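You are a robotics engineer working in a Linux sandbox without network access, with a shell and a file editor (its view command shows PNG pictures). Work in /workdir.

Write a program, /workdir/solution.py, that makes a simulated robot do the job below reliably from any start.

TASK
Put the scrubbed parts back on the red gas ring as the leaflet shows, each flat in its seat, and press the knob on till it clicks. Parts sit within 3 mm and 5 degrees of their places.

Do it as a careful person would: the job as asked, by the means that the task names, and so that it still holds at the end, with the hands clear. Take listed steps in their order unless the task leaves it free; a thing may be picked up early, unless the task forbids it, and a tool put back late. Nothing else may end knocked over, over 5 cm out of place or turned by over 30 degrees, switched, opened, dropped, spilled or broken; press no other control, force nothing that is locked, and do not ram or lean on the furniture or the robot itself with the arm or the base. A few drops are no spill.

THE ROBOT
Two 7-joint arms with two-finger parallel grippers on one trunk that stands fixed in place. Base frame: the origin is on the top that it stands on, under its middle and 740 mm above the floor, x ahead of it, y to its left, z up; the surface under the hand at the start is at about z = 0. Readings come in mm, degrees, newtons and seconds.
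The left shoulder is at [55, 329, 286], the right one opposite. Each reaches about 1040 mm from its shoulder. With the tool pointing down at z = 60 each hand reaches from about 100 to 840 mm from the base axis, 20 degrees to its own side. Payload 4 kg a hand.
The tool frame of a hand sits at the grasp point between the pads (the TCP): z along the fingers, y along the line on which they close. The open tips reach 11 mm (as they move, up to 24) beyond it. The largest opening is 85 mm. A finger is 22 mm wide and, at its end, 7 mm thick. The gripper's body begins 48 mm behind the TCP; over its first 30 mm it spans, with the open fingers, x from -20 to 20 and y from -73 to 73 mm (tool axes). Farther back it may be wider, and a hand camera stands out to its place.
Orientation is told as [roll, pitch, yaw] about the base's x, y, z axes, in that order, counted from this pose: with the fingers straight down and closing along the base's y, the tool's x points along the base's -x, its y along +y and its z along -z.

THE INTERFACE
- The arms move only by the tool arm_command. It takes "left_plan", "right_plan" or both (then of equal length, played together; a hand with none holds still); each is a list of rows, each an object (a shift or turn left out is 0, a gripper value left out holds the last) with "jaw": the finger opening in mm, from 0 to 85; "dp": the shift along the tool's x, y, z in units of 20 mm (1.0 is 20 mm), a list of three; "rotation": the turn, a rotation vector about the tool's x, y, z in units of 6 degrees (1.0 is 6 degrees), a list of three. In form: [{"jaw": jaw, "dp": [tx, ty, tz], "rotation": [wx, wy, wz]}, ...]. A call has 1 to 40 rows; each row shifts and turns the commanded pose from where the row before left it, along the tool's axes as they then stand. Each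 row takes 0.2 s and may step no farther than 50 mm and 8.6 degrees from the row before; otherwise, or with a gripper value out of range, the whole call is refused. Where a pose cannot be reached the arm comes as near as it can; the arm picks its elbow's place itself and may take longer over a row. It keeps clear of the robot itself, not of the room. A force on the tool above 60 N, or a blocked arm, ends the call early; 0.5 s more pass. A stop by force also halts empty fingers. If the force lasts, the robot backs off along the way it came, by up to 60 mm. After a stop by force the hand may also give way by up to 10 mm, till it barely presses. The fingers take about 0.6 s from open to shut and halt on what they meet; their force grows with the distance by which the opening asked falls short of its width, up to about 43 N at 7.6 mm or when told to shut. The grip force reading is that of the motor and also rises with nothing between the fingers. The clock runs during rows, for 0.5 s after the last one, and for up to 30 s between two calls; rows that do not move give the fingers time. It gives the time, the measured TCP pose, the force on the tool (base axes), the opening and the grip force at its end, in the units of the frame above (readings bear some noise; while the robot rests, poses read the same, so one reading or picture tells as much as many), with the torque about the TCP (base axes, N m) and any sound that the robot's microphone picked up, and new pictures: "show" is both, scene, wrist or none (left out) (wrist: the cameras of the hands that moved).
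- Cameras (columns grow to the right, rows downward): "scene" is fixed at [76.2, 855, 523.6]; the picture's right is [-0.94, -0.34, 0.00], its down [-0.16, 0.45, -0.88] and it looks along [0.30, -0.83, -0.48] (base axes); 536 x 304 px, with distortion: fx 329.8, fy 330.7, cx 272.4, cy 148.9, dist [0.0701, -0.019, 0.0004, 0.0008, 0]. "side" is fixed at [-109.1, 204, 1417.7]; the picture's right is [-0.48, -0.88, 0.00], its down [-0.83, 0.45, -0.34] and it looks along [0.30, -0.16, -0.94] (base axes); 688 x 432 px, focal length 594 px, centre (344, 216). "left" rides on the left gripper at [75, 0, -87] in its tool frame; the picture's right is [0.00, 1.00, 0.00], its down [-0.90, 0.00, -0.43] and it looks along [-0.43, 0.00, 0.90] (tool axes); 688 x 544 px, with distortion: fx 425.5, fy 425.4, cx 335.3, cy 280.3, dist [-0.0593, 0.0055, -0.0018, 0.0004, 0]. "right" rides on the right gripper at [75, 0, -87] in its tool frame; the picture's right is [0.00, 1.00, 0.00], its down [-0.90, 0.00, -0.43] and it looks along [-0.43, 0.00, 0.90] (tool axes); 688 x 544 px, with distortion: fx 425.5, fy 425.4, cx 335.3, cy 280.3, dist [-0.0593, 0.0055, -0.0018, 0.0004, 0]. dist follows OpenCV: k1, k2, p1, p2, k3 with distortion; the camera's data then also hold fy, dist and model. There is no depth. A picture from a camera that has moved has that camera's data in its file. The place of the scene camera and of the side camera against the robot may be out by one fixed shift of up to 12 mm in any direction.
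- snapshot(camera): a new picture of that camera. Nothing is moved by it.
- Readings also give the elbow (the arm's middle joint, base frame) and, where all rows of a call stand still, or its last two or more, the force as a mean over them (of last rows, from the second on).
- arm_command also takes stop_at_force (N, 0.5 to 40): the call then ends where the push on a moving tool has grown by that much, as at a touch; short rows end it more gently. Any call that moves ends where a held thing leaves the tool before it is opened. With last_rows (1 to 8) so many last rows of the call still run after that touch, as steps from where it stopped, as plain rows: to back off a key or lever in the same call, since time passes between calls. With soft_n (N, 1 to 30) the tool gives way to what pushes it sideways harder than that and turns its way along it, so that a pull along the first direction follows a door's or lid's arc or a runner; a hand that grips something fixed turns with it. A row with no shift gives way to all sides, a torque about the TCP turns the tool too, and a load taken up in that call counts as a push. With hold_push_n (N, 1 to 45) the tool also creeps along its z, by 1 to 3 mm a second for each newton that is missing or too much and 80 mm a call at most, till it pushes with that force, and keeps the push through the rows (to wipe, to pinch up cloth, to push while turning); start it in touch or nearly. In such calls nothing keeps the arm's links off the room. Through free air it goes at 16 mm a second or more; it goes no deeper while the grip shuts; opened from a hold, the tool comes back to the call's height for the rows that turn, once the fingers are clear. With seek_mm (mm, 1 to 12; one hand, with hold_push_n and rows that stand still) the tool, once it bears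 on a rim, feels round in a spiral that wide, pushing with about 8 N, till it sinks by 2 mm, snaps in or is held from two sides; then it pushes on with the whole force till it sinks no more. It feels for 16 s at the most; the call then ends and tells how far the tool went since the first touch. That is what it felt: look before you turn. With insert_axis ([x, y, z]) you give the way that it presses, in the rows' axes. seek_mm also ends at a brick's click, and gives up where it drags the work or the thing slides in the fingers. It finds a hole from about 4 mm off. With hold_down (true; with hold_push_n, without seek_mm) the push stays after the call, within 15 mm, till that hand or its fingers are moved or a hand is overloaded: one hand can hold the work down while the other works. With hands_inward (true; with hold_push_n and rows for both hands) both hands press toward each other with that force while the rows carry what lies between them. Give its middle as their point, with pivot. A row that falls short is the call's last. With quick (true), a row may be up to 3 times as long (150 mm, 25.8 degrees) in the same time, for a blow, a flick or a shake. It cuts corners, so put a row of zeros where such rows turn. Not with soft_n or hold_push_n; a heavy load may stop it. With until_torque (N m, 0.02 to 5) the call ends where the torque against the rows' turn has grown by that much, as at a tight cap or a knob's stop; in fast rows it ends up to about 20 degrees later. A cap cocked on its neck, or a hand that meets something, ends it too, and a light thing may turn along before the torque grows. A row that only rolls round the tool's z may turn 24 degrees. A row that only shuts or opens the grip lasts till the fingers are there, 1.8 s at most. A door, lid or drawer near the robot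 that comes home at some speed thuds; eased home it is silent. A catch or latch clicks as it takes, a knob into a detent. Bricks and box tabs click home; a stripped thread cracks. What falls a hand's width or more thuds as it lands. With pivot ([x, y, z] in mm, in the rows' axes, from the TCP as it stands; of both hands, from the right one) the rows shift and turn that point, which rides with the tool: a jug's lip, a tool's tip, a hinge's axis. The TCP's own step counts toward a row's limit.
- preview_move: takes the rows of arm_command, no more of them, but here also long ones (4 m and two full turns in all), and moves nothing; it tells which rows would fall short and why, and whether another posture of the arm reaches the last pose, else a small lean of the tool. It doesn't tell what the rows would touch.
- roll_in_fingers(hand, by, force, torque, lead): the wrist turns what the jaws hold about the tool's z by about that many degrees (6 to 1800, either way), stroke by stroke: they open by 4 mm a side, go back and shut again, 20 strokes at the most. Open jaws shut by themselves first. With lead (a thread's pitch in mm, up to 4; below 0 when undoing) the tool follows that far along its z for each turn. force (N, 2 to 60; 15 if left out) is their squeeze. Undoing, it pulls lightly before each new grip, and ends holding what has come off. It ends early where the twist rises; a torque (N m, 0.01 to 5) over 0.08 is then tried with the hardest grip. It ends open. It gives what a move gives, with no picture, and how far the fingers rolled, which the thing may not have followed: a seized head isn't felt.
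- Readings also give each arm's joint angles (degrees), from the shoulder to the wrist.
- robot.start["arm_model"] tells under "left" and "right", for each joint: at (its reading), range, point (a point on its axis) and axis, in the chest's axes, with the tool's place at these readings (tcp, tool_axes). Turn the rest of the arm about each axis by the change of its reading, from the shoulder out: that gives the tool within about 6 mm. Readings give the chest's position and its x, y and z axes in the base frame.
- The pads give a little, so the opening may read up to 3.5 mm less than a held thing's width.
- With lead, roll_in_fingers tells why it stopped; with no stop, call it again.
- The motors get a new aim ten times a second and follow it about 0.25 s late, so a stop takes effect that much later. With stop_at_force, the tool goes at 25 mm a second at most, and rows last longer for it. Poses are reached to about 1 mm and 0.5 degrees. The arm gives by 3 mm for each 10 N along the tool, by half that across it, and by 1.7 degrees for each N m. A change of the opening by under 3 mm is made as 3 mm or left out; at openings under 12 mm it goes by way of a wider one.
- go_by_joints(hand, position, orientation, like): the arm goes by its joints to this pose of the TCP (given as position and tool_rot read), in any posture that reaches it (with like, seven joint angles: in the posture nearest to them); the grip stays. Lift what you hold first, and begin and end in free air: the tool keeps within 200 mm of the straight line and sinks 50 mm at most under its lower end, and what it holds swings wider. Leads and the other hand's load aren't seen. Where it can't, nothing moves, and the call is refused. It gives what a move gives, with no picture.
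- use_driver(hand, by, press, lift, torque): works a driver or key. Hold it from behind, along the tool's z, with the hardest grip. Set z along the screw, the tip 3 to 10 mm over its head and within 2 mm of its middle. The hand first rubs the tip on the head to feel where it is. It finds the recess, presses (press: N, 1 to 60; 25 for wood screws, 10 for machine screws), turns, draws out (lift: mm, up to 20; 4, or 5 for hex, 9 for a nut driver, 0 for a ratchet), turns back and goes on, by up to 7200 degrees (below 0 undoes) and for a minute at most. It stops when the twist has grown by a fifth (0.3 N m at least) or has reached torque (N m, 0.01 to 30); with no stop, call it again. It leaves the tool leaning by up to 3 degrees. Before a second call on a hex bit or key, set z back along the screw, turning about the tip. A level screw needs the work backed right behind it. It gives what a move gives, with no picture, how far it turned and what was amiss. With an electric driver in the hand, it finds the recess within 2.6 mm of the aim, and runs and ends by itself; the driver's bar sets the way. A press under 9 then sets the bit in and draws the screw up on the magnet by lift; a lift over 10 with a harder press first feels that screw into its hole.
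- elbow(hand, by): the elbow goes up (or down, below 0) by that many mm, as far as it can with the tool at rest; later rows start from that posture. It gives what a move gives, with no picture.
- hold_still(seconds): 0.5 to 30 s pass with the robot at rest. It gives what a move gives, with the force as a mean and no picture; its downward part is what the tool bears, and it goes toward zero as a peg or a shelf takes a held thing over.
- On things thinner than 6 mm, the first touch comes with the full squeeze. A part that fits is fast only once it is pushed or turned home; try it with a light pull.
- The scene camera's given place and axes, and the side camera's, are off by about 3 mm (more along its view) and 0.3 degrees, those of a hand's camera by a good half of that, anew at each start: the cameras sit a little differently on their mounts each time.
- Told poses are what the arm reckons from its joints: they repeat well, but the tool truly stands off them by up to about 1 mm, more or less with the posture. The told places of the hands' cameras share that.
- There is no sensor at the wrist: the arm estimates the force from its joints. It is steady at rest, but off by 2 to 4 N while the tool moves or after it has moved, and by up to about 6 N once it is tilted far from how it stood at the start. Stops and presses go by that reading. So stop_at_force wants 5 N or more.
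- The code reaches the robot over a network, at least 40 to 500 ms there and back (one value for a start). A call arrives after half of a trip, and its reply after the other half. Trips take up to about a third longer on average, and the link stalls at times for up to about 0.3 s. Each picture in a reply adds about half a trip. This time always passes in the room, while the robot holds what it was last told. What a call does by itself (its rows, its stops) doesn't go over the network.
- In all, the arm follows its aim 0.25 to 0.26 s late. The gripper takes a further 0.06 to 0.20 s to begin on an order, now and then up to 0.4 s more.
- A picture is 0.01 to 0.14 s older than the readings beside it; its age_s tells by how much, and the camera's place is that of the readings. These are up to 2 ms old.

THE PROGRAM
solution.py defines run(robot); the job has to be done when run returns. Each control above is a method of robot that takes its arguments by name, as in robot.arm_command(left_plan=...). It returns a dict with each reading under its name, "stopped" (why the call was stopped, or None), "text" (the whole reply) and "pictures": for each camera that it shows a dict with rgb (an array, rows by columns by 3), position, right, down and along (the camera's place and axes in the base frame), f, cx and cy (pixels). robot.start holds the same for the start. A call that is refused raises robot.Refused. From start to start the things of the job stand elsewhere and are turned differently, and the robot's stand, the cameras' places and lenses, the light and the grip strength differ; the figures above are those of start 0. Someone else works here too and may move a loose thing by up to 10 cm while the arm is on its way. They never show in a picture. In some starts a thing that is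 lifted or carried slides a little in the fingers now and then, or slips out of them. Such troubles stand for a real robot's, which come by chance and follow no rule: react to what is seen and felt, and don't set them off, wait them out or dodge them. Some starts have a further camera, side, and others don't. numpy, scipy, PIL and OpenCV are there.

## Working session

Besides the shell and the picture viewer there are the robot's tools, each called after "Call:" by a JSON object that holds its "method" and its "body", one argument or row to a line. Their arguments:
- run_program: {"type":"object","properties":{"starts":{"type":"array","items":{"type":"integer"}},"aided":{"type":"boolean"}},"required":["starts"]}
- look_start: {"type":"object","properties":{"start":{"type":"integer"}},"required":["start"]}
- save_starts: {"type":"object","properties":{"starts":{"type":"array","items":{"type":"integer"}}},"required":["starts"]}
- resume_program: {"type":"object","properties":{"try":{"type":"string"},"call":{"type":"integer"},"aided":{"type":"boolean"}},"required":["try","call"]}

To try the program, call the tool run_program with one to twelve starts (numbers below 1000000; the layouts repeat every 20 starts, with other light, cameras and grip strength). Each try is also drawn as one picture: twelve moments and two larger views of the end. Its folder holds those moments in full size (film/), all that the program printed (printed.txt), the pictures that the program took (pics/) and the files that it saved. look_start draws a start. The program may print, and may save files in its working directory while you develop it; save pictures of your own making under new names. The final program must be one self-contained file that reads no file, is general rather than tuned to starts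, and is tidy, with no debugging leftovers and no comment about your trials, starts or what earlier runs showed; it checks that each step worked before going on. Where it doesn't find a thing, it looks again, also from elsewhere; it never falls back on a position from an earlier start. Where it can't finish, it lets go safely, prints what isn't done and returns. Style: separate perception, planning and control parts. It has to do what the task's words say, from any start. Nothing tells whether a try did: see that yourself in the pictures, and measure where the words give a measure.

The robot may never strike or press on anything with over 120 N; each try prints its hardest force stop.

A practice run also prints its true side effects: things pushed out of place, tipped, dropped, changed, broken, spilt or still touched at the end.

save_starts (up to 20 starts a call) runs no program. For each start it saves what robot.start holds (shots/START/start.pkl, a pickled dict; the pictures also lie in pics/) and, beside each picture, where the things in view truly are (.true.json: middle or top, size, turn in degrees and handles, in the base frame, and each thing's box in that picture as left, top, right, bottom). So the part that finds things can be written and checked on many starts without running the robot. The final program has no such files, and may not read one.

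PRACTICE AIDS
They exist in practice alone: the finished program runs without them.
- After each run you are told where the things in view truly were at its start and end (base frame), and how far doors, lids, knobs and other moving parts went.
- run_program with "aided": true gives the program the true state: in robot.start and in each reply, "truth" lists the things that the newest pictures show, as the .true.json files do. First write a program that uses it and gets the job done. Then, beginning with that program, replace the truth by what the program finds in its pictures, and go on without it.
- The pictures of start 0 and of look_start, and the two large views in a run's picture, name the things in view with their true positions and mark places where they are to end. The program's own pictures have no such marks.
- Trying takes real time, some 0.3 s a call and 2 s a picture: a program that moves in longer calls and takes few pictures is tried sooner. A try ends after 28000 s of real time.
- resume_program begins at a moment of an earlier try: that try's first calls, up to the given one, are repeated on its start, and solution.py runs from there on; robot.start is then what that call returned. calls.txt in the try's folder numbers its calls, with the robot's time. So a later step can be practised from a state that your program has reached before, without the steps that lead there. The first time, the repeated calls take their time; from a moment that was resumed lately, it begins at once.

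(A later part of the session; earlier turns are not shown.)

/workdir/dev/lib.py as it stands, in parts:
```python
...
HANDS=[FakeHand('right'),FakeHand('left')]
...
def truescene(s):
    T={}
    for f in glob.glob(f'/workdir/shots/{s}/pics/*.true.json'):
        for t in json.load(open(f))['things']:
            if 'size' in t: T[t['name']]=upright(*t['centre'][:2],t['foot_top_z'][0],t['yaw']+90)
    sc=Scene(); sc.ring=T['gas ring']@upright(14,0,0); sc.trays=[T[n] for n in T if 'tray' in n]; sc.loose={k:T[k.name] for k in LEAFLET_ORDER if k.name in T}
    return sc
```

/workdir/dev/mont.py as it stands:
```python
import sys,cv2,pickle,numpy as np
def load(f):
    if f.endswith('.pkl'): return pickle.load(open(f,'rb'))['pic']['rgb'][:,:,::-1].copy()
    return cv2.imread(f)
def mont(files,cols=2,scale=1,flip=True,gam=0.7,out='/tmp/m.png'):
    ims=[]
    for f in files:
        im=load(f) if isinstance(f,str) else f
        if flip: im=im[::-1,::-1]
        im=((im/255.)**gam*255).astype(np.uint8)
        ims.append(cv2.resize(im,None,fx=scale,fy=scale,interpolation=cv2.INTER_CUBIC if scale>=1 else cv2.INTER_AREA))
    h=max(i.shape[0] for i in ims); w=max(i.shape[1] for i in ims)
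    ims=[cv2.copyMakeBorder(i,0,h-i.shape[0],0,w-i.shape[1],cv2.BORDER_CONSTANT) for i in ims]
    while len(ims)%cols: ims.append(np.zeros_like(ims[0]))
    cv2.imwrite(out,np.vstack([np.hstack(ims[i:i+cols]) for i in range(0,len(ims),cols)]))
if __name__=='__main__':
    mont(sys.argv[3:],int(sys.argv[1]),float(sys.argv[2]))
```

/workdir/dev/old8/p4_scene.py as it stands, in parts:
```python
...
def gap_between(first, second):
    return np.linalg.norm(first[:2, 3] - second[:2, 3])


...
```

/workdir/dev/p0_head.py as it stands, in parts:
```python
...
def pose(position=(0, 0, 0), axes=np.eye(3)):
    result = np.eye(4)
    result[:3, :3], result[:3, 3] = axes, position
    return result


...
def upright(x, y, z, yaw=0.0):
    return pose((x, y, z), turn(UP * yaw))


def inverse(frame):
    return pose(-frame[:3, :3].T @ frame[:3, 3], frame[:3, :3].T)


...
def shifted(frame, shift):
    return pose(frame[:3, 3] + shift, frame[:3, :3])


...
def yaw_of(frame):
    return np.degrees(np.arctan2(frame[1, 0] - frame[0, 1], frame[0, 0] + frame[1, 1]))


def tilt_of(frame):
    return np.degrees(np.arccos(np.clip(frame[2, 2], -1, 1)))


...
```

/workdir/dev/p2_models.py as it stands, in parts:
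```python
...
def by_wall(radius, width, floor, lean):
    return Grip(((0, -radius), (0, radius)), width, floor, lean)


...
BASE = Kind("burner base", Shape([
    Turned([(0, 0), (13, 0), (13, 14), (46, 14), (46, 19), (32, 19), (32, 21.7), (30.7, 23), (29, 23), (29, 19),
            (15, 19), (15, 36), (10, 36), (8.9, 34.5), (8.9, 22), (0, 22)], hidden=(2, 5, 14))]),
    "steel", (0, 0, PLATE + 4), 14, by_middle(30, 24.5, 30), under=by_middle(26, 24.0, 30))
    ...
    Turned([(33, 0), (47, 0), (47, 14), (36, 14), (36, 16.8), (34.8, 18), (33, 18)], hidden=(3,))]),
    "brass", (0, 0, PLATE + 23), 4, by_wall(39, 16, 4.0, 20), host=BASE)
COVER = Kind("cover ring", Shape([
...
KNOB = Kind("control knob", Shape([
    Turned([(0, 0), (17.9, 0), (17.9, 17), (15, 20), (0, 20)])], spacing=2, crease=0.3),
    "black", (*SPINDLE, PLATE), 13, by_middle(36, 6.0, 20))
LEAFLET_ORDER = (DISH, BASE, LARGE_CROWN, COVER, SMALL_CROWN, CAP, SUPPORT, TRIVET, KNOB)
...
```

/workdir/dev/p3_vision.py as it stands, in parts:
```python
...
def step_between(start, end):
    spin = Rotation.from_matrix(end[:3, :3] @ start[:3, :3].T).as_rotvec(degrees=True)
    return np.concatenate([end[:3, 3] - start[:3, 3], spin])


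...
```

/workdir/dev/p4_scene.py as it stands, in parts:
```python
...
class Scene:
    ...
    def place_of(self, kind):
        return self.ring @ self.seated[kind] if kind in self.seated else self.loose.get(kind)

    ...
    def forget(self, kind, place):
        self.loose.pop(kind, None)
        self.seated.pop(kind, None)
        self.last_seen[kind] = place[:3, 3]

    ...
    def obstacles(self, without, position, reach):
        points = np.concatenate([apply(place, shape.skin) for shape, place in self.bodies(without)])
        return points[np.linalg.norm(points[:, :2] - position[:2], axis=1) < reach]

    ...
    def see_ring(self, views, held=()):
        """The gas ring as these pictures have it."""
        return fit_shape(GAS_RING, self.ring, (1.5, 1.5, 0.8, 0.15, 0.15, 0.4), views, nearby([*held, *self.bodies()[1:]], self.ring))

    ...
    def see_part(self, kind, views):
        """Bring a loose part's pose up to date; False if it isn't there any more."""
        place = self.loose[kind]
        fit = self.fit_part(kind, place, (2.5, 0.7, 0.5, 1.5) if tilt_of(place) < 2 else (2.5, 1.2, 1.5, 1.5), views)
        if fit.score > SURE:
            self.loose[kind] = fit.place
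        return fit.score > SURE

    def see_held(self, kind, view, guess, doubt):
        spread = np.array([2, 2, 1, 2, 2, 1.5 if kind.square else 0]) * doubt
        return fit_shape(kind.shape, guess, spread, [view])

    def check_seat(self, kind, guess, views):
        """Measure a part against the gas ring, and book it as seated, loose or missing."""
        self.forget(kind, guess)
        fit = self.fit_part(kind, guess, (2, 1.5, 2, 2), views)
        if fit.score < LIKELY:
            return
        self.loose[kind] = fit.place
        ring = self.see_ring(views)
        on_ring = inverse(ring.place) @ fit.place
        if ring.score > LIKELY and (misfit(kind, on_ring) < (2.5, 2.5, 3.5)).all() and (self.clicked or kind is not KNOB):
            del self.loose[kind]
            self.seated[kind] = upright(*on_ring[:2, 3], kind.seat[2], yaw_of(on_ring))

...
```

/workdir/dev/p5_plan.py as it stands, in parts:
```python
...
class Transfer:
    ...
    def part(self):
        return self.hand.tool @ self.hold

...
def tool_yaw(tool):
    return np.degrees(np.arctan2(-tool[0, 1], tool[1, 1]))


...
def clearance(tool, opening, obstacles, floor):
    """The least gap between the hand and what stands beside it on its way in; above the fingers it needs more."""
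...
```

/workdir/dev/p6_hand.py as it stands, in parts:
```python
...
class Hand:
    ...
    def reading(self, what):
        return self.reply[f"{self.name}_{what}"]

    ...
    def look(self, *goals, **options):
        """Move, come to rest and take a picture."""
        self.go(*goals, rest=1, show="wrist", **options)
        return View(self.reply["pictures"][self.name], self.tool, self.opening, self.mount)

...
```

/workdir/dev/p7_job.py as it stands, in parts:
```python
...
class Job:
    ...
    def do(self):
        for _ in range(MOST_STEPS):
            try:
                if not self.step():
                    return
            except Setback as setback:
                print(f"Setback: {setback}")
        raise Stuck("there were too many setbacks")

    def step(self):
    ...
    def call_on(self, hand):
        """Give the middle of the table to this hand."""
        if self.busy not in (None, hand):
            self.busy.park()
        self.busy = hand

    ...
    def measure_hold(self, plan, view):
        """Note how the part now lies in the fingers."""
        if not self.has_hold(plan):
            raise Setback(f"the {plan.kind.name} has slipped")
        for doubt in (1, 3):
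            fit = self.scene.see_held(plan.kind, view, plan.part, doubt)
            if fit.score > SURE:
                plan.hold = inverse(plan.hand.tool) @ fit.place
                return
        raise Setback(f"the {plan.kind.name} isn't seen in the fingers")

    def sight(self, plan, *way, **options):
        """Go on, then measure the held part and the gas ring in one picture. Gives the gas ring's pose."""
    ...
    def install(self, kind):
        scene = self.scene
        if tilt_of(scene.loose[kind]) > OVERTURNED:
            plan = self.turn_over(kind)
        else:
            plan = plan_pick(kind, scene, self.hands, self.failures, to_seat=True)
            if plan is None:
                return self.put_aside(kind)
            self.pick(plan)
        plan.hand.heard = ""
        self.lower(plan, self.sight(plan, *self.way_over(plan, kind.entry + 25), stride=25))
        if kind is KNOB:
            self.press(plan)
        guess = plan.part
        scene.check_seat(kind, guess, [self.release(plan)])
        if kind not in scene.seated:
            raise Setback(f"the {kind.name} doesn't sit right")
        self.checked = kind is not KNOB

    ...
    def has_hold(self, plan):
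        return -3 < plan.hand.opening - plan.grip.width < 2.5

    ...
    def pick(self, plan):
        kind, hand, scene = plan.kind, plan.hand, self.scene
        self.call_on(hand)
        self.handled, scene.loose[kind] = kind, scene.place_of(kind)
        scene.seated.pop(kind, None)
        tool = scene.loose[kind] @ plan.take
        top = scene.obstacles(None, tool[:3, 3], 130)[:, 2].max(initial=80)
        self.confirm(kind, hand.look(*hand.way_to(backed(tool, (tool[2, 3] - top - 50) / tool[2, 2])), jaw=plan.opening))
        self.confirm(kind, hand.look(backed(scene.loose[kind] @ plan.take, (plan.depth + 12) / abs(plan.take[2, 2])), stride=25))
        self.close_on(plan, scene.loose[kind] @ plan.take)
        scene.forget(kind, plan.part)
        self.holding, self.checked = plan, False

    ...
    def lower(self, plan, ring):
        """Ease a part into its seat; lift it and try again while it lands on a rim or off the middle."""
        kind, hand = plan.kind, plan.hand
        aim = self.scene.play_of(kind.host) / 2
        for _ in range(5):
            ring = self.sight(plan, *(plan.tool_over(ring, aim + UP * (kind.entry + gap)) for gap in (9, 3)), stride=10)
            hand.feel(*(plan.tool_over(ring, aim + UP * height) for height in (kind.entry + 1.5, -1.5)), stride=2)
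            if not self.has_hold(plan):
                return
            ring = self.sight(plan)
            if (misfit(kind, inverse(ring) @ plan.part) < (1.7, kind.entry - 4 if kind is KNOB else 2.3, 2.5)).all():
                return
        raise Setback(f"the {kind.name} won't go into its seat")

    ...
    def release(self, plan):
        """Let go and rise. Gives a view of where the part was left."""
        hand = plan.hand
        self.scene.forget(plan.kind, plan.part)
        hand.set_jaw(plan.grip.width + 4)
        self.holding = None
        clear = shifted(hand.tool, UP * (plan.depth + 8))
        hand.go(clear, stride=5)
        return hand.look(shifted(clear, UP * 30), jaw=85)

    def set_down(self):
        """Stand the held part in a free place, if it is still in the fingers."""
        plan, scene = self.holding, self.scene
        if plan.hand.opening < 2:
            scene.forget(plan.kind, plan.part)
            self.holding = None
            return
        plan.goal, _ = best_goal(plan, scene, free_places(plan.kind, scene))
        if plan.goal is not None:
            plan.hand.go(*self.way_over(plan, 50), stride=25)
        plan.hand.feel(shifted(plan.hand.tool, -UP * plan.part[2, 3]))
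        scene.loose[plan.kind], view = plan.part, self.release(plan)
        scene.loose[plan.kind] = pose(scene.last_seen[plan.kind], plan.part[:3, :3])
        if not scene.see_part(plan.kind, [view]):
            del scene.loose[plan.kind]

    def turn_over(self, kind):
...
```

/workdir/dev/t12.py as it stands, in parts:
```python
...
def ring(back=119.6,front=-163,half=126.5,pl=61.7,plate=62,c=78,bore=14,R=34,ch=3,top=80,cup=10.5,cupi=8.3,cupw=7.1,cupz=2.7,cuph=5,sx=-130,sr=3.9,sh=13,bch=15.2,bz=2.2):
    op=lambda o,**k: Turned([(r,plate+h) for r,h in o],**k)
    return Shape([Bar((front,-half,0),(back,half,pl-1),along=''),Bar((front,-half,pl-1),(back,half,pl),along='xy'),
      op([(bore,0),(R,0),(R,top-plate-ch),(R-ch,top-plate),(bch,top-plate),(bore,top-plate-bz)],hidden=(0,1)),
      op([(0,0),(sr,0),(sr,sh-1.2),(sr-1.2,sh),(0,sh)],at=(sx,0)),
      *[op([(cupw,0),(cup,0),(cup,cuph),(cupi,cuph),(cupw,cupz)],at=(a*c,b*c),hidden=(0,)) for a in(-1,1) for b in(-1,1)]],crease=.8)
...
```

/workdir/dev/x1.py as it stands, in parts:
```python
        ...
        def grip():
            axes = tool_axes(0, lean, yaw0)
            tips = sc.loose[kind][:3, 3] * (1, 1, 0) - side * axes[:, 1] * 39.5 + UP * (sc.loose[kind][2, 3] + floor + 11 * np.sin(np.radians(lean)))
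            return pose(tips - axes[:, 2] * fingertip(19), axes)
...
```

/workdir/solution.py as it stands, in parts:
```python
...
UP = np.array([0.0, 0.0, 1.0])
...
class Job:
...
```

```bash
cd /workdir; cat dev/debug.py dev/resume.py dev/lib.py dev/t16.py dev/t17.py dev/t10.py dev/build.sh; ls runs
```

```text
import pickle as _pickle, time as _time
np.set_printoptions(precision=2, suppress=True, linewidth=250)
_count = [0]
def log(*a):
    with open('log.txt', 'a') as f: print(*a, file=f)
def desc(T): return f"{T[:3,3]} yaw {yaw_of(T):.2f} tilt {tilt_of(T):.2f}"
_JOB = []
_init = Job.__init__
def _keep(self, robot): _init(self, robot); _JOB.append(self)
Job.__init__ = _keep
_look = Hand.look
def _saving_look(self, *a, **k):
    view = _look(self, *a, **k)
    pic = dict(self.reply['pictures'][self.name]); pic['rgb'] = cv2.imencode('.png', pic['rgb'])[1]
    _count[0] += 1
    view.number = _count[0]; sc = _JOB[-1].scene
    state = dict(ring=sc.ring, trays=sc.trays, loose={k.name: p for k, p in sc.loose.items()}, seated={k.name: p for k, p in sc.seated.items()})
    _pickle.dump(dict(pic=pic, tool=self.tool, opening=self.opening, mount=self.mount, hand=self.name, time=self.reply['time'], truth=self.reply.get('truth'), state=state), open(f'v{_count[0]:03d}.pkl', 'wb'))
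    log(f'  [view {_count[0]} {self.name} t={self.reply["time"]} cpu={_time.process_time():.0f}]')
    return view
Hand.look = _saving_look
_move = Hand.move
def _loud(self, *goals, **options):
    want = goals[-1] if goals else self.tool
    ok = _move(self, *goals, **options)
    log(f'  [{self.name[0]} t={self.reply["time"]}', self.reading('position'), self.reading('tool_rot'), 'err', np.round(step_between(want, self.tool), 1).tolist(), 'F', self.reading('ft_force'), 'jaw', self.opening,
          'J', np.round(self.reading('joint angles')).astype(int).tolist(), (self.reply['stopped'] or '')[:150], [l for l in self.reply['text'].split('\n') if 'heard' in l] or '', ']')
    return ok
Hand.move = _loud
_fit_part = Scene.fit_part
def _loud_fit(self, kind, guess, spread, views):
    fit = _fit_part(self, kind, guess, spread, views)
    if fit.score > .35 or spread[0] != 3: log('    fit', kind.name, round(fit.score, 2), round(fit.seen), desc(fit.place), step_between(guess, fit.place))
    return fit
Scene.fit_part = _loud_fit

import glob as _glob
def restore(robot, table):
    """dev only: rebuild the job's state from the saved views of an earlier try."""
    import pickle
    t = robot.start['time']
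    first = pickle.load(open('/workdir/shots/0/start.pkl', 'rb'))
    robot.start.setdefault('arm_model', first['arm_model'])
    here = np.array(robot.start['right_position'] + robot.start['left_position']) if isinstance(robot.start['right_position'], list) else np.r_[robot.start['right_position'], robot.start['left_position']]
    best = None
    for folder in table:
        ds = [pickle.load(open(f, 'rb')) for f in sorted(_glob.glob(f'/workdir/runs/{folder}/v*.pkl'))]
        for i, d in enumerate(ds):
            e = abs(d['time'] - t) + np.abs(d['tool'][:3, 3] - np.array(robot.start[d['hand'] + '_position'])).max()
            if best is None or e < best[0]: best = (e, folder, ds, i)
    e, folder, ds, i = best
    log('restored from', folder, 'view', i + 1, 'mismatch', e)
    job = Job(robot); kinds = {k.name: k for k in LEAFLET_ORDER}
    for h in job.hands:
        h.mount = [d['mount'] for d in ds if d['hand'] == h.name][-1]
    st = ds[i]['state']; sc = job.scene
    sc.ring, sc.trays = st['ring'], st['trays']
    sc.loose = {kinds[n]: p for n, p in st['loose'].items()}; sc.seated = {kinds[n]: p for n, p in st['seated'].items()}
    job.busy = [h for h in job.hands if h.name == ds[i]['hand']][0]
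    return job
def truth_of(hand, name):
    t = hand.reply.get('truth') or []; t = t['things'] if isinstance(t, dict) else t
    return [(x['centre'], x['tilt']) for x in t if x['name'] == name]
import pickle, glob, json, time, os
for _f in sorted(glob.glob('/workdir/dev/p[0-9]_*.py')): exec(compile(open(_f).read(), _f, 'exec'))
from mont import mont
np.set_printoptions(precision=2, suppress=True, linewidth=200)
def oldview(f, opening=85, mount=np.eye(4)):
    d = pickle.load(open(f, 'rb')); v = View(d['pic'], pose(d['p'], d['R']), opening, mount); v.raw = d['pic']['rgb']; return v
def draw(v, bodies, others=(), zoom=2, pad=25, full=False, size=None):
    im = np.clip(v.rgb / np.percentile(v.rgb, 99), 0, 1) ** .7 * 255
    im = cv2.resize(im[:, :, ::-1].astype(np.uint8), None, fx=zoom, fy=zoom, interpolation=cv2.INTER_CUBIC); allp = []
    for b in bodies:
        P, T, W = v.edges_of(*b, [*others, *(o for o in bodies if o is not b)])
        if not len(P): continue
        uv = v.project(P); off, cl = v.edges_across(uv, v.normals(P, T), 4); q = (cl * np.exp(-.5 * (off / .9) ** 2)).max(1); allp.append(uv)
        for (x, y), k in zip((uv + .5) * zoom - .5, q): cv2.circle(im, (int(x * 16), int(y * 16)), 16, (0, 255, 0) if k > .4 else (0, 0, 255), -1, cv2.LINE_AA, 4)
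    if allp and not full:
        a = np.concatenate(allp); lo = np.maximum(a.min(0) - pad, 0).astype(int) * zoom; hi = (a.max(0) + pad).astype(int) * zoom; im = im[lo[1]:hi[1], lo[0]:hi[0]]
    if size: k = size / max(im.shape[:2]); im = cv2.resize(im, None, fx=k, fy=k, interpolation=cv2.INTER_AREA if k < 1 else cv2.INTER_CUBIC)
    return np.ascontiguousarray(im[::-1, ::-1])
def desc(T): return f"{T[:3,3]} yaw {yaw_of(T):.2f} tilt {tilt_of(T):.2f}"
def loadview(f, mount=None):
    d = pickle.load(open(f, 'rb')); pic = dict(d['pic']); pic['rgb'] = cv2.imdecode(pic['rgb'], 1)
    v = View(pic, d['tool'], d['opening'], d['mount'] if mount is None else mount); v.d = d; v.raw = pic['rgb']; return v
def truths(v):
    t = v.d['truth']; t = t['things'] if isinstance(t, dict) else t
    T = {x['name']: upright(*x['centre'][:2], x['foot_top_z'][0], x['yaw'] + 90) for x in t if 'size' in x and 'yaw' in x}
    if 'gas ring' in T: T['gas ring'] = T['gas ring'] @ upright(14, 0, 0)
    return T
def log(*a): print(*a)
class FakeHand:
    def __init__(s,n): s.name=n; s.side=1 if n=='left' else -1; s.shoulder=np.array([60,330*s.side,286.])
HANDS=[FakeHand('right'),FakeHand('left')]
KINDS={k.name:k for k in LEAFLET_ORDER}
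def truescene(s):
    T={}
    for f in glob.glob(f'/workdir/shots/{s}/pics/*.true.json'):
        for t in json.load(open(f))['things']:
            if 'size' in t: T[t['name']]=upright(*t['centre'][:2],t['foot_top_z'][0],t['yaw']+90)
    sc=Scene(); sc.ring=T['gas ring']@upright(14,0,0); sc.trays=[T[n] for n in T if 'tray' in n]; sc.loose={k:T[k.name] for k in LEAFLET_ORDER if k.name in T}
    return sc
from lib import *
def scene_of(v):
    st=v.d['state']; sc=Scene(); sc.ring=st['ring']; sc.trays=st['trays']; sc.stands=st.get('stands',[])
    sc.loose={KINDS[n]:p for n,p in st['loose'].items()}; sc.seated={KINDS[n]:p for n,p in st['seated'].items()}
    return sc
if __name__=='__main__':
    vs=[loadview(f'../runs/008_start4/v{n:03d}.pkl') for n in (49,50)]
    sc=scene_of(vs[0]); t=time.time()
    f0=Scene.fit_part
    def loud(s,k,g,sp,v):
        f=f0(s,k,g,sp,v); print('  ',k.name,round(f.score,2),round(f.proof,2),desc(g),'->',desc(f.place)); return f
    Scene.fit_part=loud
    sc.find_fallen(COVER,vs,np.array([378,24,62.]),130); print(time.time()-t,desc(sc.loose[COVER]))
    t=time.time(); p=plan_pick(COVER,sc,HANDS,[],True); print(time.time()-t,p.hand.name,desc(sc.loose[COVER]@p.take),tool_yaw(sc.loose[COVER]@p.take),p.opening)
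from t16 import *
vs=[loadview(f'../runs/008_start4/v{n:03d}.pkl') for n in (49,50)]
sc=scene_of(vs[0]); rests=[v.without(sc.bodies(COVER)) for v in vs]
best=None
for d in range(0,360,20):
    R=turn(heading(d)*37); g=pose(np.array([400,53,97])-R[:,2]*5,R)
    f=sc.fit_part(COVER,g,(2,2,5,5),vs)
    if best is None or f.proof>best.proof: best=f
print(best.score,best.proof,desc(best.place), apply(best.place,COVER.shape.skin)[:,2].min())
for v in rests:
    print('true vote',votes_for(COVER.shape,v,best.place,np.zeros((1,3)),2.5))
    att=[shifted(l,UP*lv) for l in ways_to_lie(COVER,ASKEW) for lv in np.arange(3,103,20)]
    for g in scan(COVER.shape,[v],(378,24),130,att,count=12,blur=2.5): print('  ',desc(g),votes_for(COVER.shape,v,g,np.zeros((1,3)),2.5))
ims=[draw(v,[(COVER.shape,best.place)],sc.bodies(COVER),pad=60,size=600) for v in vs]
ims+=[cv2.cvtColor((np.linalg.norm(v.grain(2.5),axis=2)*255).clip(0,255).astype(np.uint8),cv2.COLOR_GRAY2BGR)[::-1,::-1] for v in rests]
mont(ims,2,1,flip=False,gam=1)
from lib import *
d=pickle.load(open('../shots/0/start.pkl','rb')); print(d['chest position'],d['arm_model']['left']['point'][1],d['arm_model']['right']['point'][1])
for s in range(20):
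    sc=truescene(s); out=[]
    for k in LEAFLET_ORDER:
        if k not in sc.loose: out.append('?'); continue
        t=time.time(); p=plan_transfer(k,sc,HANDS); t=time.time()-t
        if p is None: out.append(k.name+' NONE')
        else:
            g=inverse(p.hold); st=sc.loose[k]@g
            c1=clearance(st,p.opening,np.vstack([sc.obstacles(k,st[:3,3],200),apply(sc.loose[k],k.shape.skin)])); c2=clearance(sc.ring@p.seat@g,k.grip.width+5,sc.obstacles(k,sc.ring[:3,3],300))
            out.append(f'{p.hand.name[0]}{tool_yaw(st):.0f}/{180-tilt_of(g):.0f}/{yaw_of(p.seat):.0f} c{c1:.1f},{c2:.0f} {t:.1f}s')
        del sc.loose[k]; sc.seated[k]=upright(*k.seat)
    print(s,' | '.join(out))
#!/bin/sh
cd /workdir/dev; cat p[0-9]_*.py debug.py $1 > ../solution.py; python3 -m py_compile ../solution.py
002_start0
003_start0
004_start1
005_start0
005_start12
005_start18
005_start9
006_start0
006_start12
006_start9
007_start1
008_start0
008_start2
008_start3
008_start4
008_start5
008_start6
008_start7
008_start8
009_start0
```

```bash
cd /workdir/dev; cat > debug.py <<'EOF'

import pickle as _pickle, time as _time
np.set_printoptions(precision=2, suppress=True, linewidth=250)
_count = [0]
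def log(*a):
    with open('log.txt', 'a') as f: print(*a, file=f)
_print = print
def print(*a, **k):
    _print(*a, **k)
    if not k: log('PRINT', *a)
def log(*a):
    with open('log.txt', 'a') as f: _print(*a, file=f)
def desc(T): return f"{T[:3,3]} yaw {yaw_of(T):.2f} tilt {tilt_of(T):.2f}"
_JOB = []
_init = Job.__init__
def _keep(self, robot): _init(self, robot); _JOB.append(self)
Job.__init__ = _keep
def _truths(reply):
    t = reply.get('truth') or []; t = t['things'] if isinstance(t, dict) else t
    return {x['name']: x for x in t if 'centre' in x}
_look = Hand.look
def _saving_look(self, *a, **k):
    view = _look(self, *a, **k)
    pic = dict(self.reply['pictures'][self.name]); pic['rgb'] = cv2.imencode('.png', pic['rgb'])[1]
    _count[0] += 1
    view.number = _count[0]; job = _JOB[-1]; sc = job.scene
    state = dict(ring=sc.ring, trays=sc.trays, stands=sc.stands, loose={k.name: p for k, p in sc.loose.items()}, seated={k.name: p for k, p in sc.seated.items()},
                 last_seen={k.name: p for k, p in sc.last_seen.items()}, clicked=sc.clicked)
    _pickle.dump(dict(pic=pic, tool=self.tool, opening=self.opening, mount=self.mount, hand=self.name, time=self.reply['time'], truth=self.reply.get('truth'), state=state), open(f'v{_count[0]:03d}.pkl', 'wb'))
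    t = _truths(self.reply).get(job.handled.name) if job.handled else None
    log(f'  [view {_count[0]} {self.name} t={self.reply["time"]} cpu={_time.process_time():.0f}]', f'TRUE {job.handled.name} {t["centre"]} tilt {t.get("tilt")}' if t else '')
    return view
Hand.look = _saving_look
_move = Hand.move
def _loud(self, *goals, **options):
    want = goals[-1] if goals else self.tool
    ok = _move(self, *goals, **options)
    log(f'  [{self.name[0]} t={self.reply["time"]}', self.reading('position'), self.reading('tool_rot'), 'err', np.round(step_between(want, self.tool), 1).tolist(), 'F', self.reading('ft_force'), 'jaw', self.opening,
          'J', np.round(self.reading('joint angles')).astype(int).tolist(), (self.reply['stopped'] or '')[:150], self.reply.get('heard') or '', ']')
    return ok
Hand.move = _loud
_fit_part = Scene.fit_part
def _loud_fit(self, kind, guess, spread, views):
    fit = _fit_part(self, kind, guess, spread, views)
    if fit.score > .4 or spread[0] != 3: log('    fit', kind.name, round(fit.score, 2), round(fit.proof, 2), desc(fit.place), step_between(guess, fit.place))
    return fit
Scene.fit_part = _loud_fit
_see_held = Scene.see_held
def _loud_held(self, kind, view, guess, doubt):
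    fit = _see_held(self, kind, view, guess, doubt)
    log('    held', kind.name, round(fit.score, 2), desc(fit.place), step_between(guess, fit.place))
    return fit
Scene.see_held = _loud_held
_see_ring = Scene.see_ring
def _loud_ring(self, *a, **k):
    fit = _see_ring(self, *a, **k)
    log('    ring', round(fit.score, 2), step_between(self.ring, fit.place))
    return fit
Scene.see_ring = _loud_ring
_misfit = misfit
def misfit(kind, on_ring):
    r = _misfit(kind, on_ring)
    if r[0] < 8: log('    misfit', kind.name, r, on_ring[:3, 3] - kind.seat)
    return r
_plan_pick = plan_pick
def plan_pick(kind, scene, hands, failures, to_seat):
    t = _time.process_time(); p = _plan_pick(kind, scene, hands, failures, to_seat)
    if p is None: log('PLAN', kind.name, 'NONE', to_seat)
    else:
        tool = scene.place_of(kind) @ p.take
        log('PLAN', kind.name, p.hand.name, 'part', desc(scene.place_of(kind)), f'tool yaw {tool_yaw(tool):.0f} slant {180 - tilt_of(tool):.0f} lean {180 - tilt_of(p.take):.0f} open {p.opening}', to_seat, f'{_time.process_time() - t:.1f}s')
    return p
def _announce(name):
    f = getattr(Job, name)
    def g(self, *a, **k):
        log('==', name, *[x.name if isinstance(x, (Kind, Hand)) else x.kind.name for x in a if isinstance(x, (Kind, Hand, Transfer))])
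        return f(self, *a, **k)
    setattr(Job, name, g)
for _n in 'prepare survey search inspect install put_aside lower press release set_down turn_over'.split(): _announce(_n)
_book = Scene.book
def _loud_book(self, kind, place):
    log('  BOOK', kind.name, desc(place)); _book(self, kind, place)
Scene.book = _loud_book
EOF
cat > t10.py <<'EOF'
from lib import *
import sys
for s in map(int, sys.argv[1:]):
    sc=truescene(s); out=[]
    if BASE in sc.loose: sc.stands=[sc.loose[BASE]]
    for k in LEAFLET_ORDER:
        if k not in sc.loose: out.append('?'); continue
        t=time.time(); p=plan_pick(k,sc,HANDS,[],True); t=time.time()-t
        if p is None: out.append(k.name+' NONE')
        else:
            g=inverse(p.hold); st=sc.loose[k]@p.take
            c1=clearance(st,p.opening,np.vstack([sc.obstacles(k,st[:3,3],200)]),0); c2=clearance(sc.ring@p.goal@g,k.grip.width+5,sc.obstacles(k,sc.ring[:3,3],300),0)
            out.append(f'{p.hand.name[0]}{tool_yaw(st):.0f}/{180-tilt_of(p.take):.0f}/{yaw_of(p.goal):.0f} c{c1:.1f},{c2:.0f} {t:.1f}s')
        del sc.loose[k]; sc.seated[k]=upright(*k.seat)
    print(s,' | '.join(out),flush=True)
EOF
(python3 t10.py 0 1 2 3 4 5 6 7 8 9 > /tmp/a.txt 2>&1 & python3 t10.py 10 11 12 13 14 15 16 17 18 19 > /tmp/b.txt 2>&1; wait); cat /tmp/a.txt /tmp/b.txt
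```

```text
0 l40/0/0 c14.4,6 0.3s | l20/10/0 c45.0,45 0.0s | r-21/5/0 c11.4,0 4.7s | r-76/0/0 c5.3,4 0.1s | l50/0/0 c45.0,3 0.0s | l50/0/0 c12.4,11 0.0s | r-76/0/0 c45.0,17 0.0s | l100/0/0 c7.0,45 0.2s | l40/0/0 c12.2,4 0.3s
1 l41/0/0 c14.2,6 0.3s | l26/15/0 c45.0,45 0.0s | r-16/10/0 c30.7,1 3.0s | r-96/0/0 c5.3,3 0.1s | l51/0/0 c45.0,3 0.0s | l51/0/0 c10.2,11 0.0s | r-81/0/0 c45.0,17 0.0s | l101/0/0 c5.4,45 0.2s | l36/0/0 c12.4,4 0.3s
2 l56/0/0 c21.0,11 0.4s | l56/15/0 c45.0,45 0.0s | r-41/0/0 c21.1,0 5.0s | r-101/3/0 c6.1,4 0.2s | l61/0/0 c45.0,3 0.0s | l116/0/0 c5.9,11 0.1s | r-76/0/0 c45.0,17 0.0s | l76/0/0 c19.6,45 0.2s | l141/0/0 c13.0,4 0.5s
3 l42/0/0 c14.6,6 0.3s | l22/10/0 c37.3,45 0.0s | r-14/10/0 c30.3,1 4.0s | r-89/0/0 c5.3,3 0.1s | l47/0/0 c45.0,3 0.0s | l47/0/0 c12.5,11 0.0s | r-79/0/0 c45.0,17 0.0s | l97/0/0 c6.7,45 0.2s | l37/0/0 c12.4,4 0.2s
4 l40/0/0 c14.3,6 0.2s | l20/5/0 c29.7,45 0.1s | r-23/5/0 c25.4,0 5.1s | r-123/6/0 c18.3,4 0.1s | l45/0/0 c45.0,3 0.0s | l50/0/0 c10.2,11 0.0s | r-88/0/0 c45.0,17 0.0s | l80/0/0 c19.4,45 0.2s | l35/0/0 c12.3,4 0.3s
5 l44/0/0 c14.0,6 0.3s | l24/10/0 c45.0,45 0.0s | r-7/10/0 c6.1,0 4.4s | r-117/3/0 c16.4,4 0.2s | l49/0/0 c45.0,3 0.0s | l54/0/0 c10.4,11 0.0s | r-82/0/0 c45.0,17 0.0s | l99/0/0 c6.8,45 0.2s | l39/0/0 c12.3,4 0.3s
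6 l39/0/0 c14.7,6 0.4s | l24/15/0 c45.0,45 0.0s | r-26/5/0 c39.3,0 3.8s | r-81/0/0 c5.0,4 0.1s | l49/0/0 c45.0,3 0.0s | l49/0/0 c10.2,11 0.0s | r-81/0/0 c45.0,17 0.0s | l94/0/0 c6.0,45 0.2s | l34/0/0 c12.2,4 0.2s
7 l55/0/0 c20.7,7 0.3s | l50/15/0 c45.0,45 0.0s | r4/0/0 c5.4,0 4.9s | r-81/0/0 c5.0,3 0.1s | l60/0/0 c45.0,3 0.0s | l120/0/0 c5.8,11 0.1s | r-76/0/0 c45.0,17 0.0s | l80/0/0 c19.4,45 0.2s | l145/0/0 c12.3,4 0.2s
8 l41/0/0 c16.8,6 0.4s | l26/15/0 c45.0,45 0.0s | r-25/5/0 c11.7,0 4.1s | r-105/0/0 c7.7,4 0.1s | l46/0/0 c45.0,3 0.0s | l46/0/0 c9.4,11 0.0s | r-80/0/0 c45.0,17 0.0s | l91/0/0 c6.9,45 0.2s | l31/0/0 c11.9,4 0.4s
9 l38/0/0 c14.2,6 0.3s | l23/10/0 c45.0,45 0.0s | r-13/10/0 c30.9,1 3.5s | r-88/0/0 c5.3,3 0.1s | l48/0/0 c45.0,3 0.0s | l48/0/0 c10.6,11 0.0s | r-78/0/0 c45.0,17 0.0s | l78/0/0 c19.4,45 0.1s | l33/0/0 c45.0,4 0.2s
10 l55/0/0 c20.5,7 0.3s | l50/10/0 c45.0,45 0.0s | r12/0/0 c5.3,0 7.3s | r-33/6/0 c7.4,3 0.1s | l60/0/0 c45.0,3 0.0s | l60/0/0 c6.1,11 0.1s | r-83/0/0 c45.0,17 0.0s | l80/0/0 c19.4,45 0.2s | l145/0/0 c12.4,4 0.4s
11 l43/0/0 c14.1,6 0.3s | l28/15/0 c45.0,45 0.0s | r-16/10/0 c8.1,1 3.9s | r-116/3/0 c17.6,4 0.1s | l53/0/0 c45.0,3 0.0s | l53/0/0 c10.3,11 0.0s | r-81/0/0 c45.0,17 0.0s | l98/0/0 c6.0,45 0.2s | l38/0/0 c12.4,4 0.3s
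12 l44/0/0 c16.6,6 0.8s | l24/25/0 c45.0,45 0.1s | r-6/10/0 c5.2,0 3.2s | l24/0/0 c38.3,3 0.0s | l59/0/0 c45.0,3 0.0s | l59/0/0 c6.1,11 0.0s | r-81/0/0 c45.0,17 0.0s | l74/10/0 c20.7,45 0.3s | l64/0/-30 c20.9,4 0.3s
13 l47/0/0 c17.2,6 0.3s | l37/10/0 c45.0,45 0.0s | r-12/5/0 c7.8,0 5.2s | r-82/0/0 c5.2,3 0.1s | l52/0/0 c45.0,3 0.0s | l57/0/0 c8.4,11 0.0s | r-77/0/0 c45.0,17 0.0s | l82/0/0 c19.4,45 0.2s | l37/0/0 c12.4,4 0.4s
14 l43/0/0 c21.0,6 0.4s | l28/15/0 c45.0,45 0.0s | r-15/10/0 c7.9,1 4.3s | r-95/0/0 c5.3,3 0.1s | l48/0/0 c45.0,3 0.0s | l48/0/0 c7.8,11 0.0s | r-80/0/0 c45.0,17 0.0s | l88/0/0 c6.6,45 0.2s | l53/0/-30 c19.0,7 0.4s
15 l36/0/0 c13.6,6 0.3s | l21/10/0 c32.6,45 0.0s | r-21/5/0 c12.3,0 4.8s | r-76/0/0 c5.3,4 0.1s | l46/0/0 c45.0,3 0.0s | l46/0/0 c12.4,11 0.0s | r-76/0/0 c45.0,17 0.0s | l96/0/0 c6.7,45 0.2s | l36/0/0 c12.3,4 0.3s
16 l42/0/0 c20.9,6 0.3s | l32/15/0 c45.0,45 0.1s | r-9/10/0 c8.1,0 4.2s | r-119/6/0 c18.1,4 0.1s | l47/0/0 c45.0,3 0.0s | l52/0/0 c5.7,11 0.0s | r-84/0/0 c45.0,17 0.0s | l72/0/0 c20.2,45 0.2s | l57/0/-30 c20.7,4 0.3s
17 l50/0/0 c20.9,6 0.5s | l20/20/0 c45.0,45 0.0s | r-7/10/0 c6.1,0 4.4s | l23/0/0 c38.4,3 0.0s | l55/0/0 c45.0,3 0.0s | l60/0/0 c6.1,11 0.0s | r-82/0/0 c45.0,17 0.0s | l90/3/0 c10.1,45 0.3s | l60/0/-30 c19.0,7 0.3s
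18 l58/0/0 c21.1,7 0.5s | l43/20/0 c45.0,45 0.0s | r-15/5/0 c8.8,0 4.9s | r-105/6/0 c5.1,4 0.1s | l63/0/0 c45.0,3 0.0s | l63/0/0 c6.2,11 0.1s | r-80/0/0 c45.0,17 0.0s | l98/0/0 c6.8,45 0.2s | l148/0/0 c12.3,4 0.4s
19 l42/0/0 c16.4,6 0.3s | l27/15/0 c45.0,45 0.0s | r-14/10/0 c8.1,1 4.3s | r-89/0/0 c5.3,3 0.1s | l47/0/0 c45.0,3 0.0s | l52/0/0 c8.9,11 0.0s | r-79/0/0 c45.0,17 0.0s | l92/0/0 c6.9,45 0.1s | l32/0/0 c13.0,4 0.3s
```

```bash
cd /workdir/dev; grep -n "by_wall\|by_middle\|Grip(" old8/p2*; grep -n "def clearance" -A16 old8/p5*; grep -n "large crown" ../runs/008_start0/log.txt | head -30
```

```text
41:def by_wall(radius, width, floor):
42:    return Grip(((0, -radius), (0, radius)), width, floor)
45:def by_middle(width, floor):
46:    return Grip(((0, 0),), width, floor)
71:    "steel", (0, 0, PLATE), 18, by_wall(79.6, 8.5, 4.0))
75:    "steel", (0, 0, PLATE + 4), 14, by_middle(30, 24.5))
78:    "brass", (0, 0, PLATE + 23), 4, by_wall(39, 16, 5.0), host=BASE)
81:    "black", (0, 0, PLATE + 37), 4, by_wall(39.5, 19, 1.5), host=LARGE_CROWN)
84:    "brass", (0, 0, PLATE + 30), 10, by_middle(34, 15.0), host=BASE)
87:    "black", (0, 0, PLATE + 51), 4, by_middle(39, 1.5), host=SMALL_CROWN)
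93:    "black", (0, 0, PLATE), 5, Grip(((47, 0),), 7.5, 56.0, step=90), square=True)
97:    "steel", (0, 0, PLATE + 70), 6, by_wall(48.3, 9, 7.0), host=SUPPORT, square=True)
100:    "black", (*SPINDLE, PLATE), 13, by_middle(36, 6.0))
43:def clearance(tool, opening, obstacles):
44-    """The least gap between the hand and what stands beside it as it comes down; above the fingers it needs more."""
45-    lowest = apply(tool, [(x, 0, fingertip(opening)) for x in (-PAD_HALF_WIDTH, PAD_HALF_WIDTH)])[:, 2].min()
46-    obstacles = obstacles[obstacles[:, 2] > lowest - 0.4]
47-    columns = np.concatenate([obstacles - UP * drop for drop in (0, 15, 30, 50)])
48-    local = apply(inverse(tool), columns[columns[:, 2] > lowest - 15])
49-    return min(np.linalg.norm(np.maximum(np.maximum(bar.low - local, local - bar.high), 0), axis=1).min(initial=50.0)
50-               - (ROOM if bar.high[2] < 0 else 0) for bar in gripper_bars(opening) + HOUSINGS)
51-
52-
53-def grips_on(kind):
54-    """Poses of the tool on a part, each with a cost for leaning."""
55-    grip = kind.grip
56-    for pitch in (0, 5, 10, 15, 20, 25):
57-        for yaw in np.arange(0, 360, grip.step):
58-            axes = tool_axes(0, pitch, yaw)
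59-            for ahead, aside in grip.spots:
21:    fit large crown 0.68 635 [ 269.17 -283.62    3.55] yaw 5.05 tilt 0.37 [-0.59 -1.17 -0.45 -0.14  0.35 -0.  ]
25:survey {'pan support': '[ 457.   -303.92    3.55] yaw 13.98 tilt 0.10', 'cover ring': '[ 299.39 -405.01    3.59] yaw 13.95 tilt 0.30', 'large crown': '[ 269.17 -283.62    3.55] yaw 13.95 tilt 0.37'}
52:survey {'pan support': '[ 457.   -303.92    3.55] yaw 13.98 tilt 0.10', 'cover ring': '[ 299.39 -405.01    3.59] yaw 13.95 tilt 0.30', 'large crown': '[ 269.17 -283.62    3.55] yaw 13.95 tilt 0.37', 'control knob': '[349.45 411.11   4.38] yaw 4.96 tilt 0.06', 'pot trivet': '[264.35 373.78   4.24] yaw 4.95 tilt 0.16', 'drip dish': '[434.73 295.12   4.17] yaw 4.96 tilt 0.10', 'burner cap': '[406.33 416.34   3.88] yaw 4.96 tilt 0.06', 'burner base': '[259.52 254.88   4.39] yaw 4.96 tilt 0.11', 'small crown': '[470.82 421.38   4.48] yaw 4.96 tilt 0.11'}
145:===== large crown right [ 269.17 -283.62    3.55] yaw 13.95 tilt 0.37 tool yaw -11 lean 5 opening 27.0 seat yaw 0.0
149:    fit large crown 0.6 292 [ 270.08 -283.86    3.84] yaw 13.95 tilt 0.25 [ 0.91 -0.23  0.28 -0.05 -0.51 -0.  ]
152:    fit large crown 0.65 236 [ 270.08 -283.76    3.97] yaw 13.95 tilt 0.10 [-0.    0.1   0.13  0.09  0.14 -0.  ]
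170:    fit large crown 0.49 280 [379.05  15.44  85.02] yaw 5.03 tilt 0.29 [-0.25 -0.12  0.    0.14 -0.26  0.  ]
```

```bash
cd /workdir/dev; python3 - <<'EOF'
import re
def sub(f, a, b):
    s=open(f).read(); assert s.count(a)==1, (f, a, s.count(a)); open(f,'w').write(s.replace(a,b))
sub('p2_models.py','by_wall(39, 16, 4.0, 20)','by_wall(39, 16, 5.0, 20)')
sub('p7_job.py','''            if not self.has_hold(plan):
                return
            ring = self.sight(plan)
''','''            ring = self.sight(plan)
''')
sub('p7_job.py','''        scene.seated.pop(kind, None)
        tool =''','''        scene.seated.pop(kind, None)
        scene.clicked &= kind is not KNOB
        tool =''')
sub('p7_job.py','''        scene.loose[plan.kind], view = plan.part, self.release(plan)
        scene.loose[plan.kind] = pose(scene.last_seen[plan.kind], plan.part[:3, :3])
        if not scene.see_part(plan.kind, [view]):
            del scene.loose[plan.kind]
''','''        self.release(plan)
''')
sub('p7_job.py','''        """Let go and rise. Gives a view of where the part was left."""
        hand = plan.hand
        self.scene.forget(plan.kind, plan.part)
''','''        """Let go, rise and see how the part was left."""
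        hand, place = plan.hand, plan.part
        self.scene.forget(plan.kind, place)
''')
sub('p7_job.py','''        return hand.look(shifted(clear, UP * 30), jaw=85)
''','''        self.scene.check_part(plan.kind, place, [hand.look(shifted(clear, UP * 30), jaw=85)])
''')
sub('p7_job.py','''        guess = plan.part
        scene.check_seat(kind, guess, [self.release(plan)])
''','''        self.release(plan)
''')
sub('p7_job.py','''        except Setback as setback:
            print(f"Setback: {setback}")
        self.call_on(None)
''','''        except Setback as setback:
            print(f"Setback: {setback}")
        self.call_on(None)
''')
s=open('p4_scene.py').read().replace('check_seat(','check_part(')
s=s.replace('''        self.loose[kind] = fit.place
        ring = self.see_ring(views)
''','''        self.loose[kind] = fit.place
        if gap_between(fit.place, self.ring @ pose(kind.seat)) > 10:
            return
        ring = self.see_ring(views)
''')
open('p4_scene.py','w').write(s)
EOF
python3 t10.py 0 10 12; ./build.sh
```

```text
0 l40/0/0 c14.4,6 0.3s | l20/10/0 c45.0,45 0.0s | r-86/0/0 c8.0,2 1.0s | r-76/0/0 c5.3,4 0.1s | l50/0/0 c45.0,3 0.0s | l50/0/0 c12.4,11 0.0s | r-76/0/0 c45.0,17 0.0s | l100/0/0 c7.0,45 0.2s | l40/0/0 c12.2,4 0.2s
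10 l55/0/0 c20.5,7 0.2s | l50/10/0 c45.0,45 0.0s | r2/0/0 c6.3,2 0.8s | r-33/6/0 c7.4,3 0.1s | l60/0/0 c45.0,3 0.0s | l60/0/0 c6.1,11 0.1s | r-83/0/0 c45.0,17 0.0s | l80/0/0 c19.4,45 0.2s | l145/0/0 c12.4,4 0.3s
12 l44/0/0 c16.6,6 0.6s | l24/25/0 c45.0,45 0.1s | r-6/10/0 c5.1,2 1.1s | l24/0/0 c38.3,3 0.0s | l59/0/0 c45.0,3 0.0s | l59/0/0 c6.1,11 0.0s | r-81/0/0 c45.0,17 0.0s | l74/10/0 c20.7,45 0.2s | l64/0/-30 c20.9,4 0.3s
```

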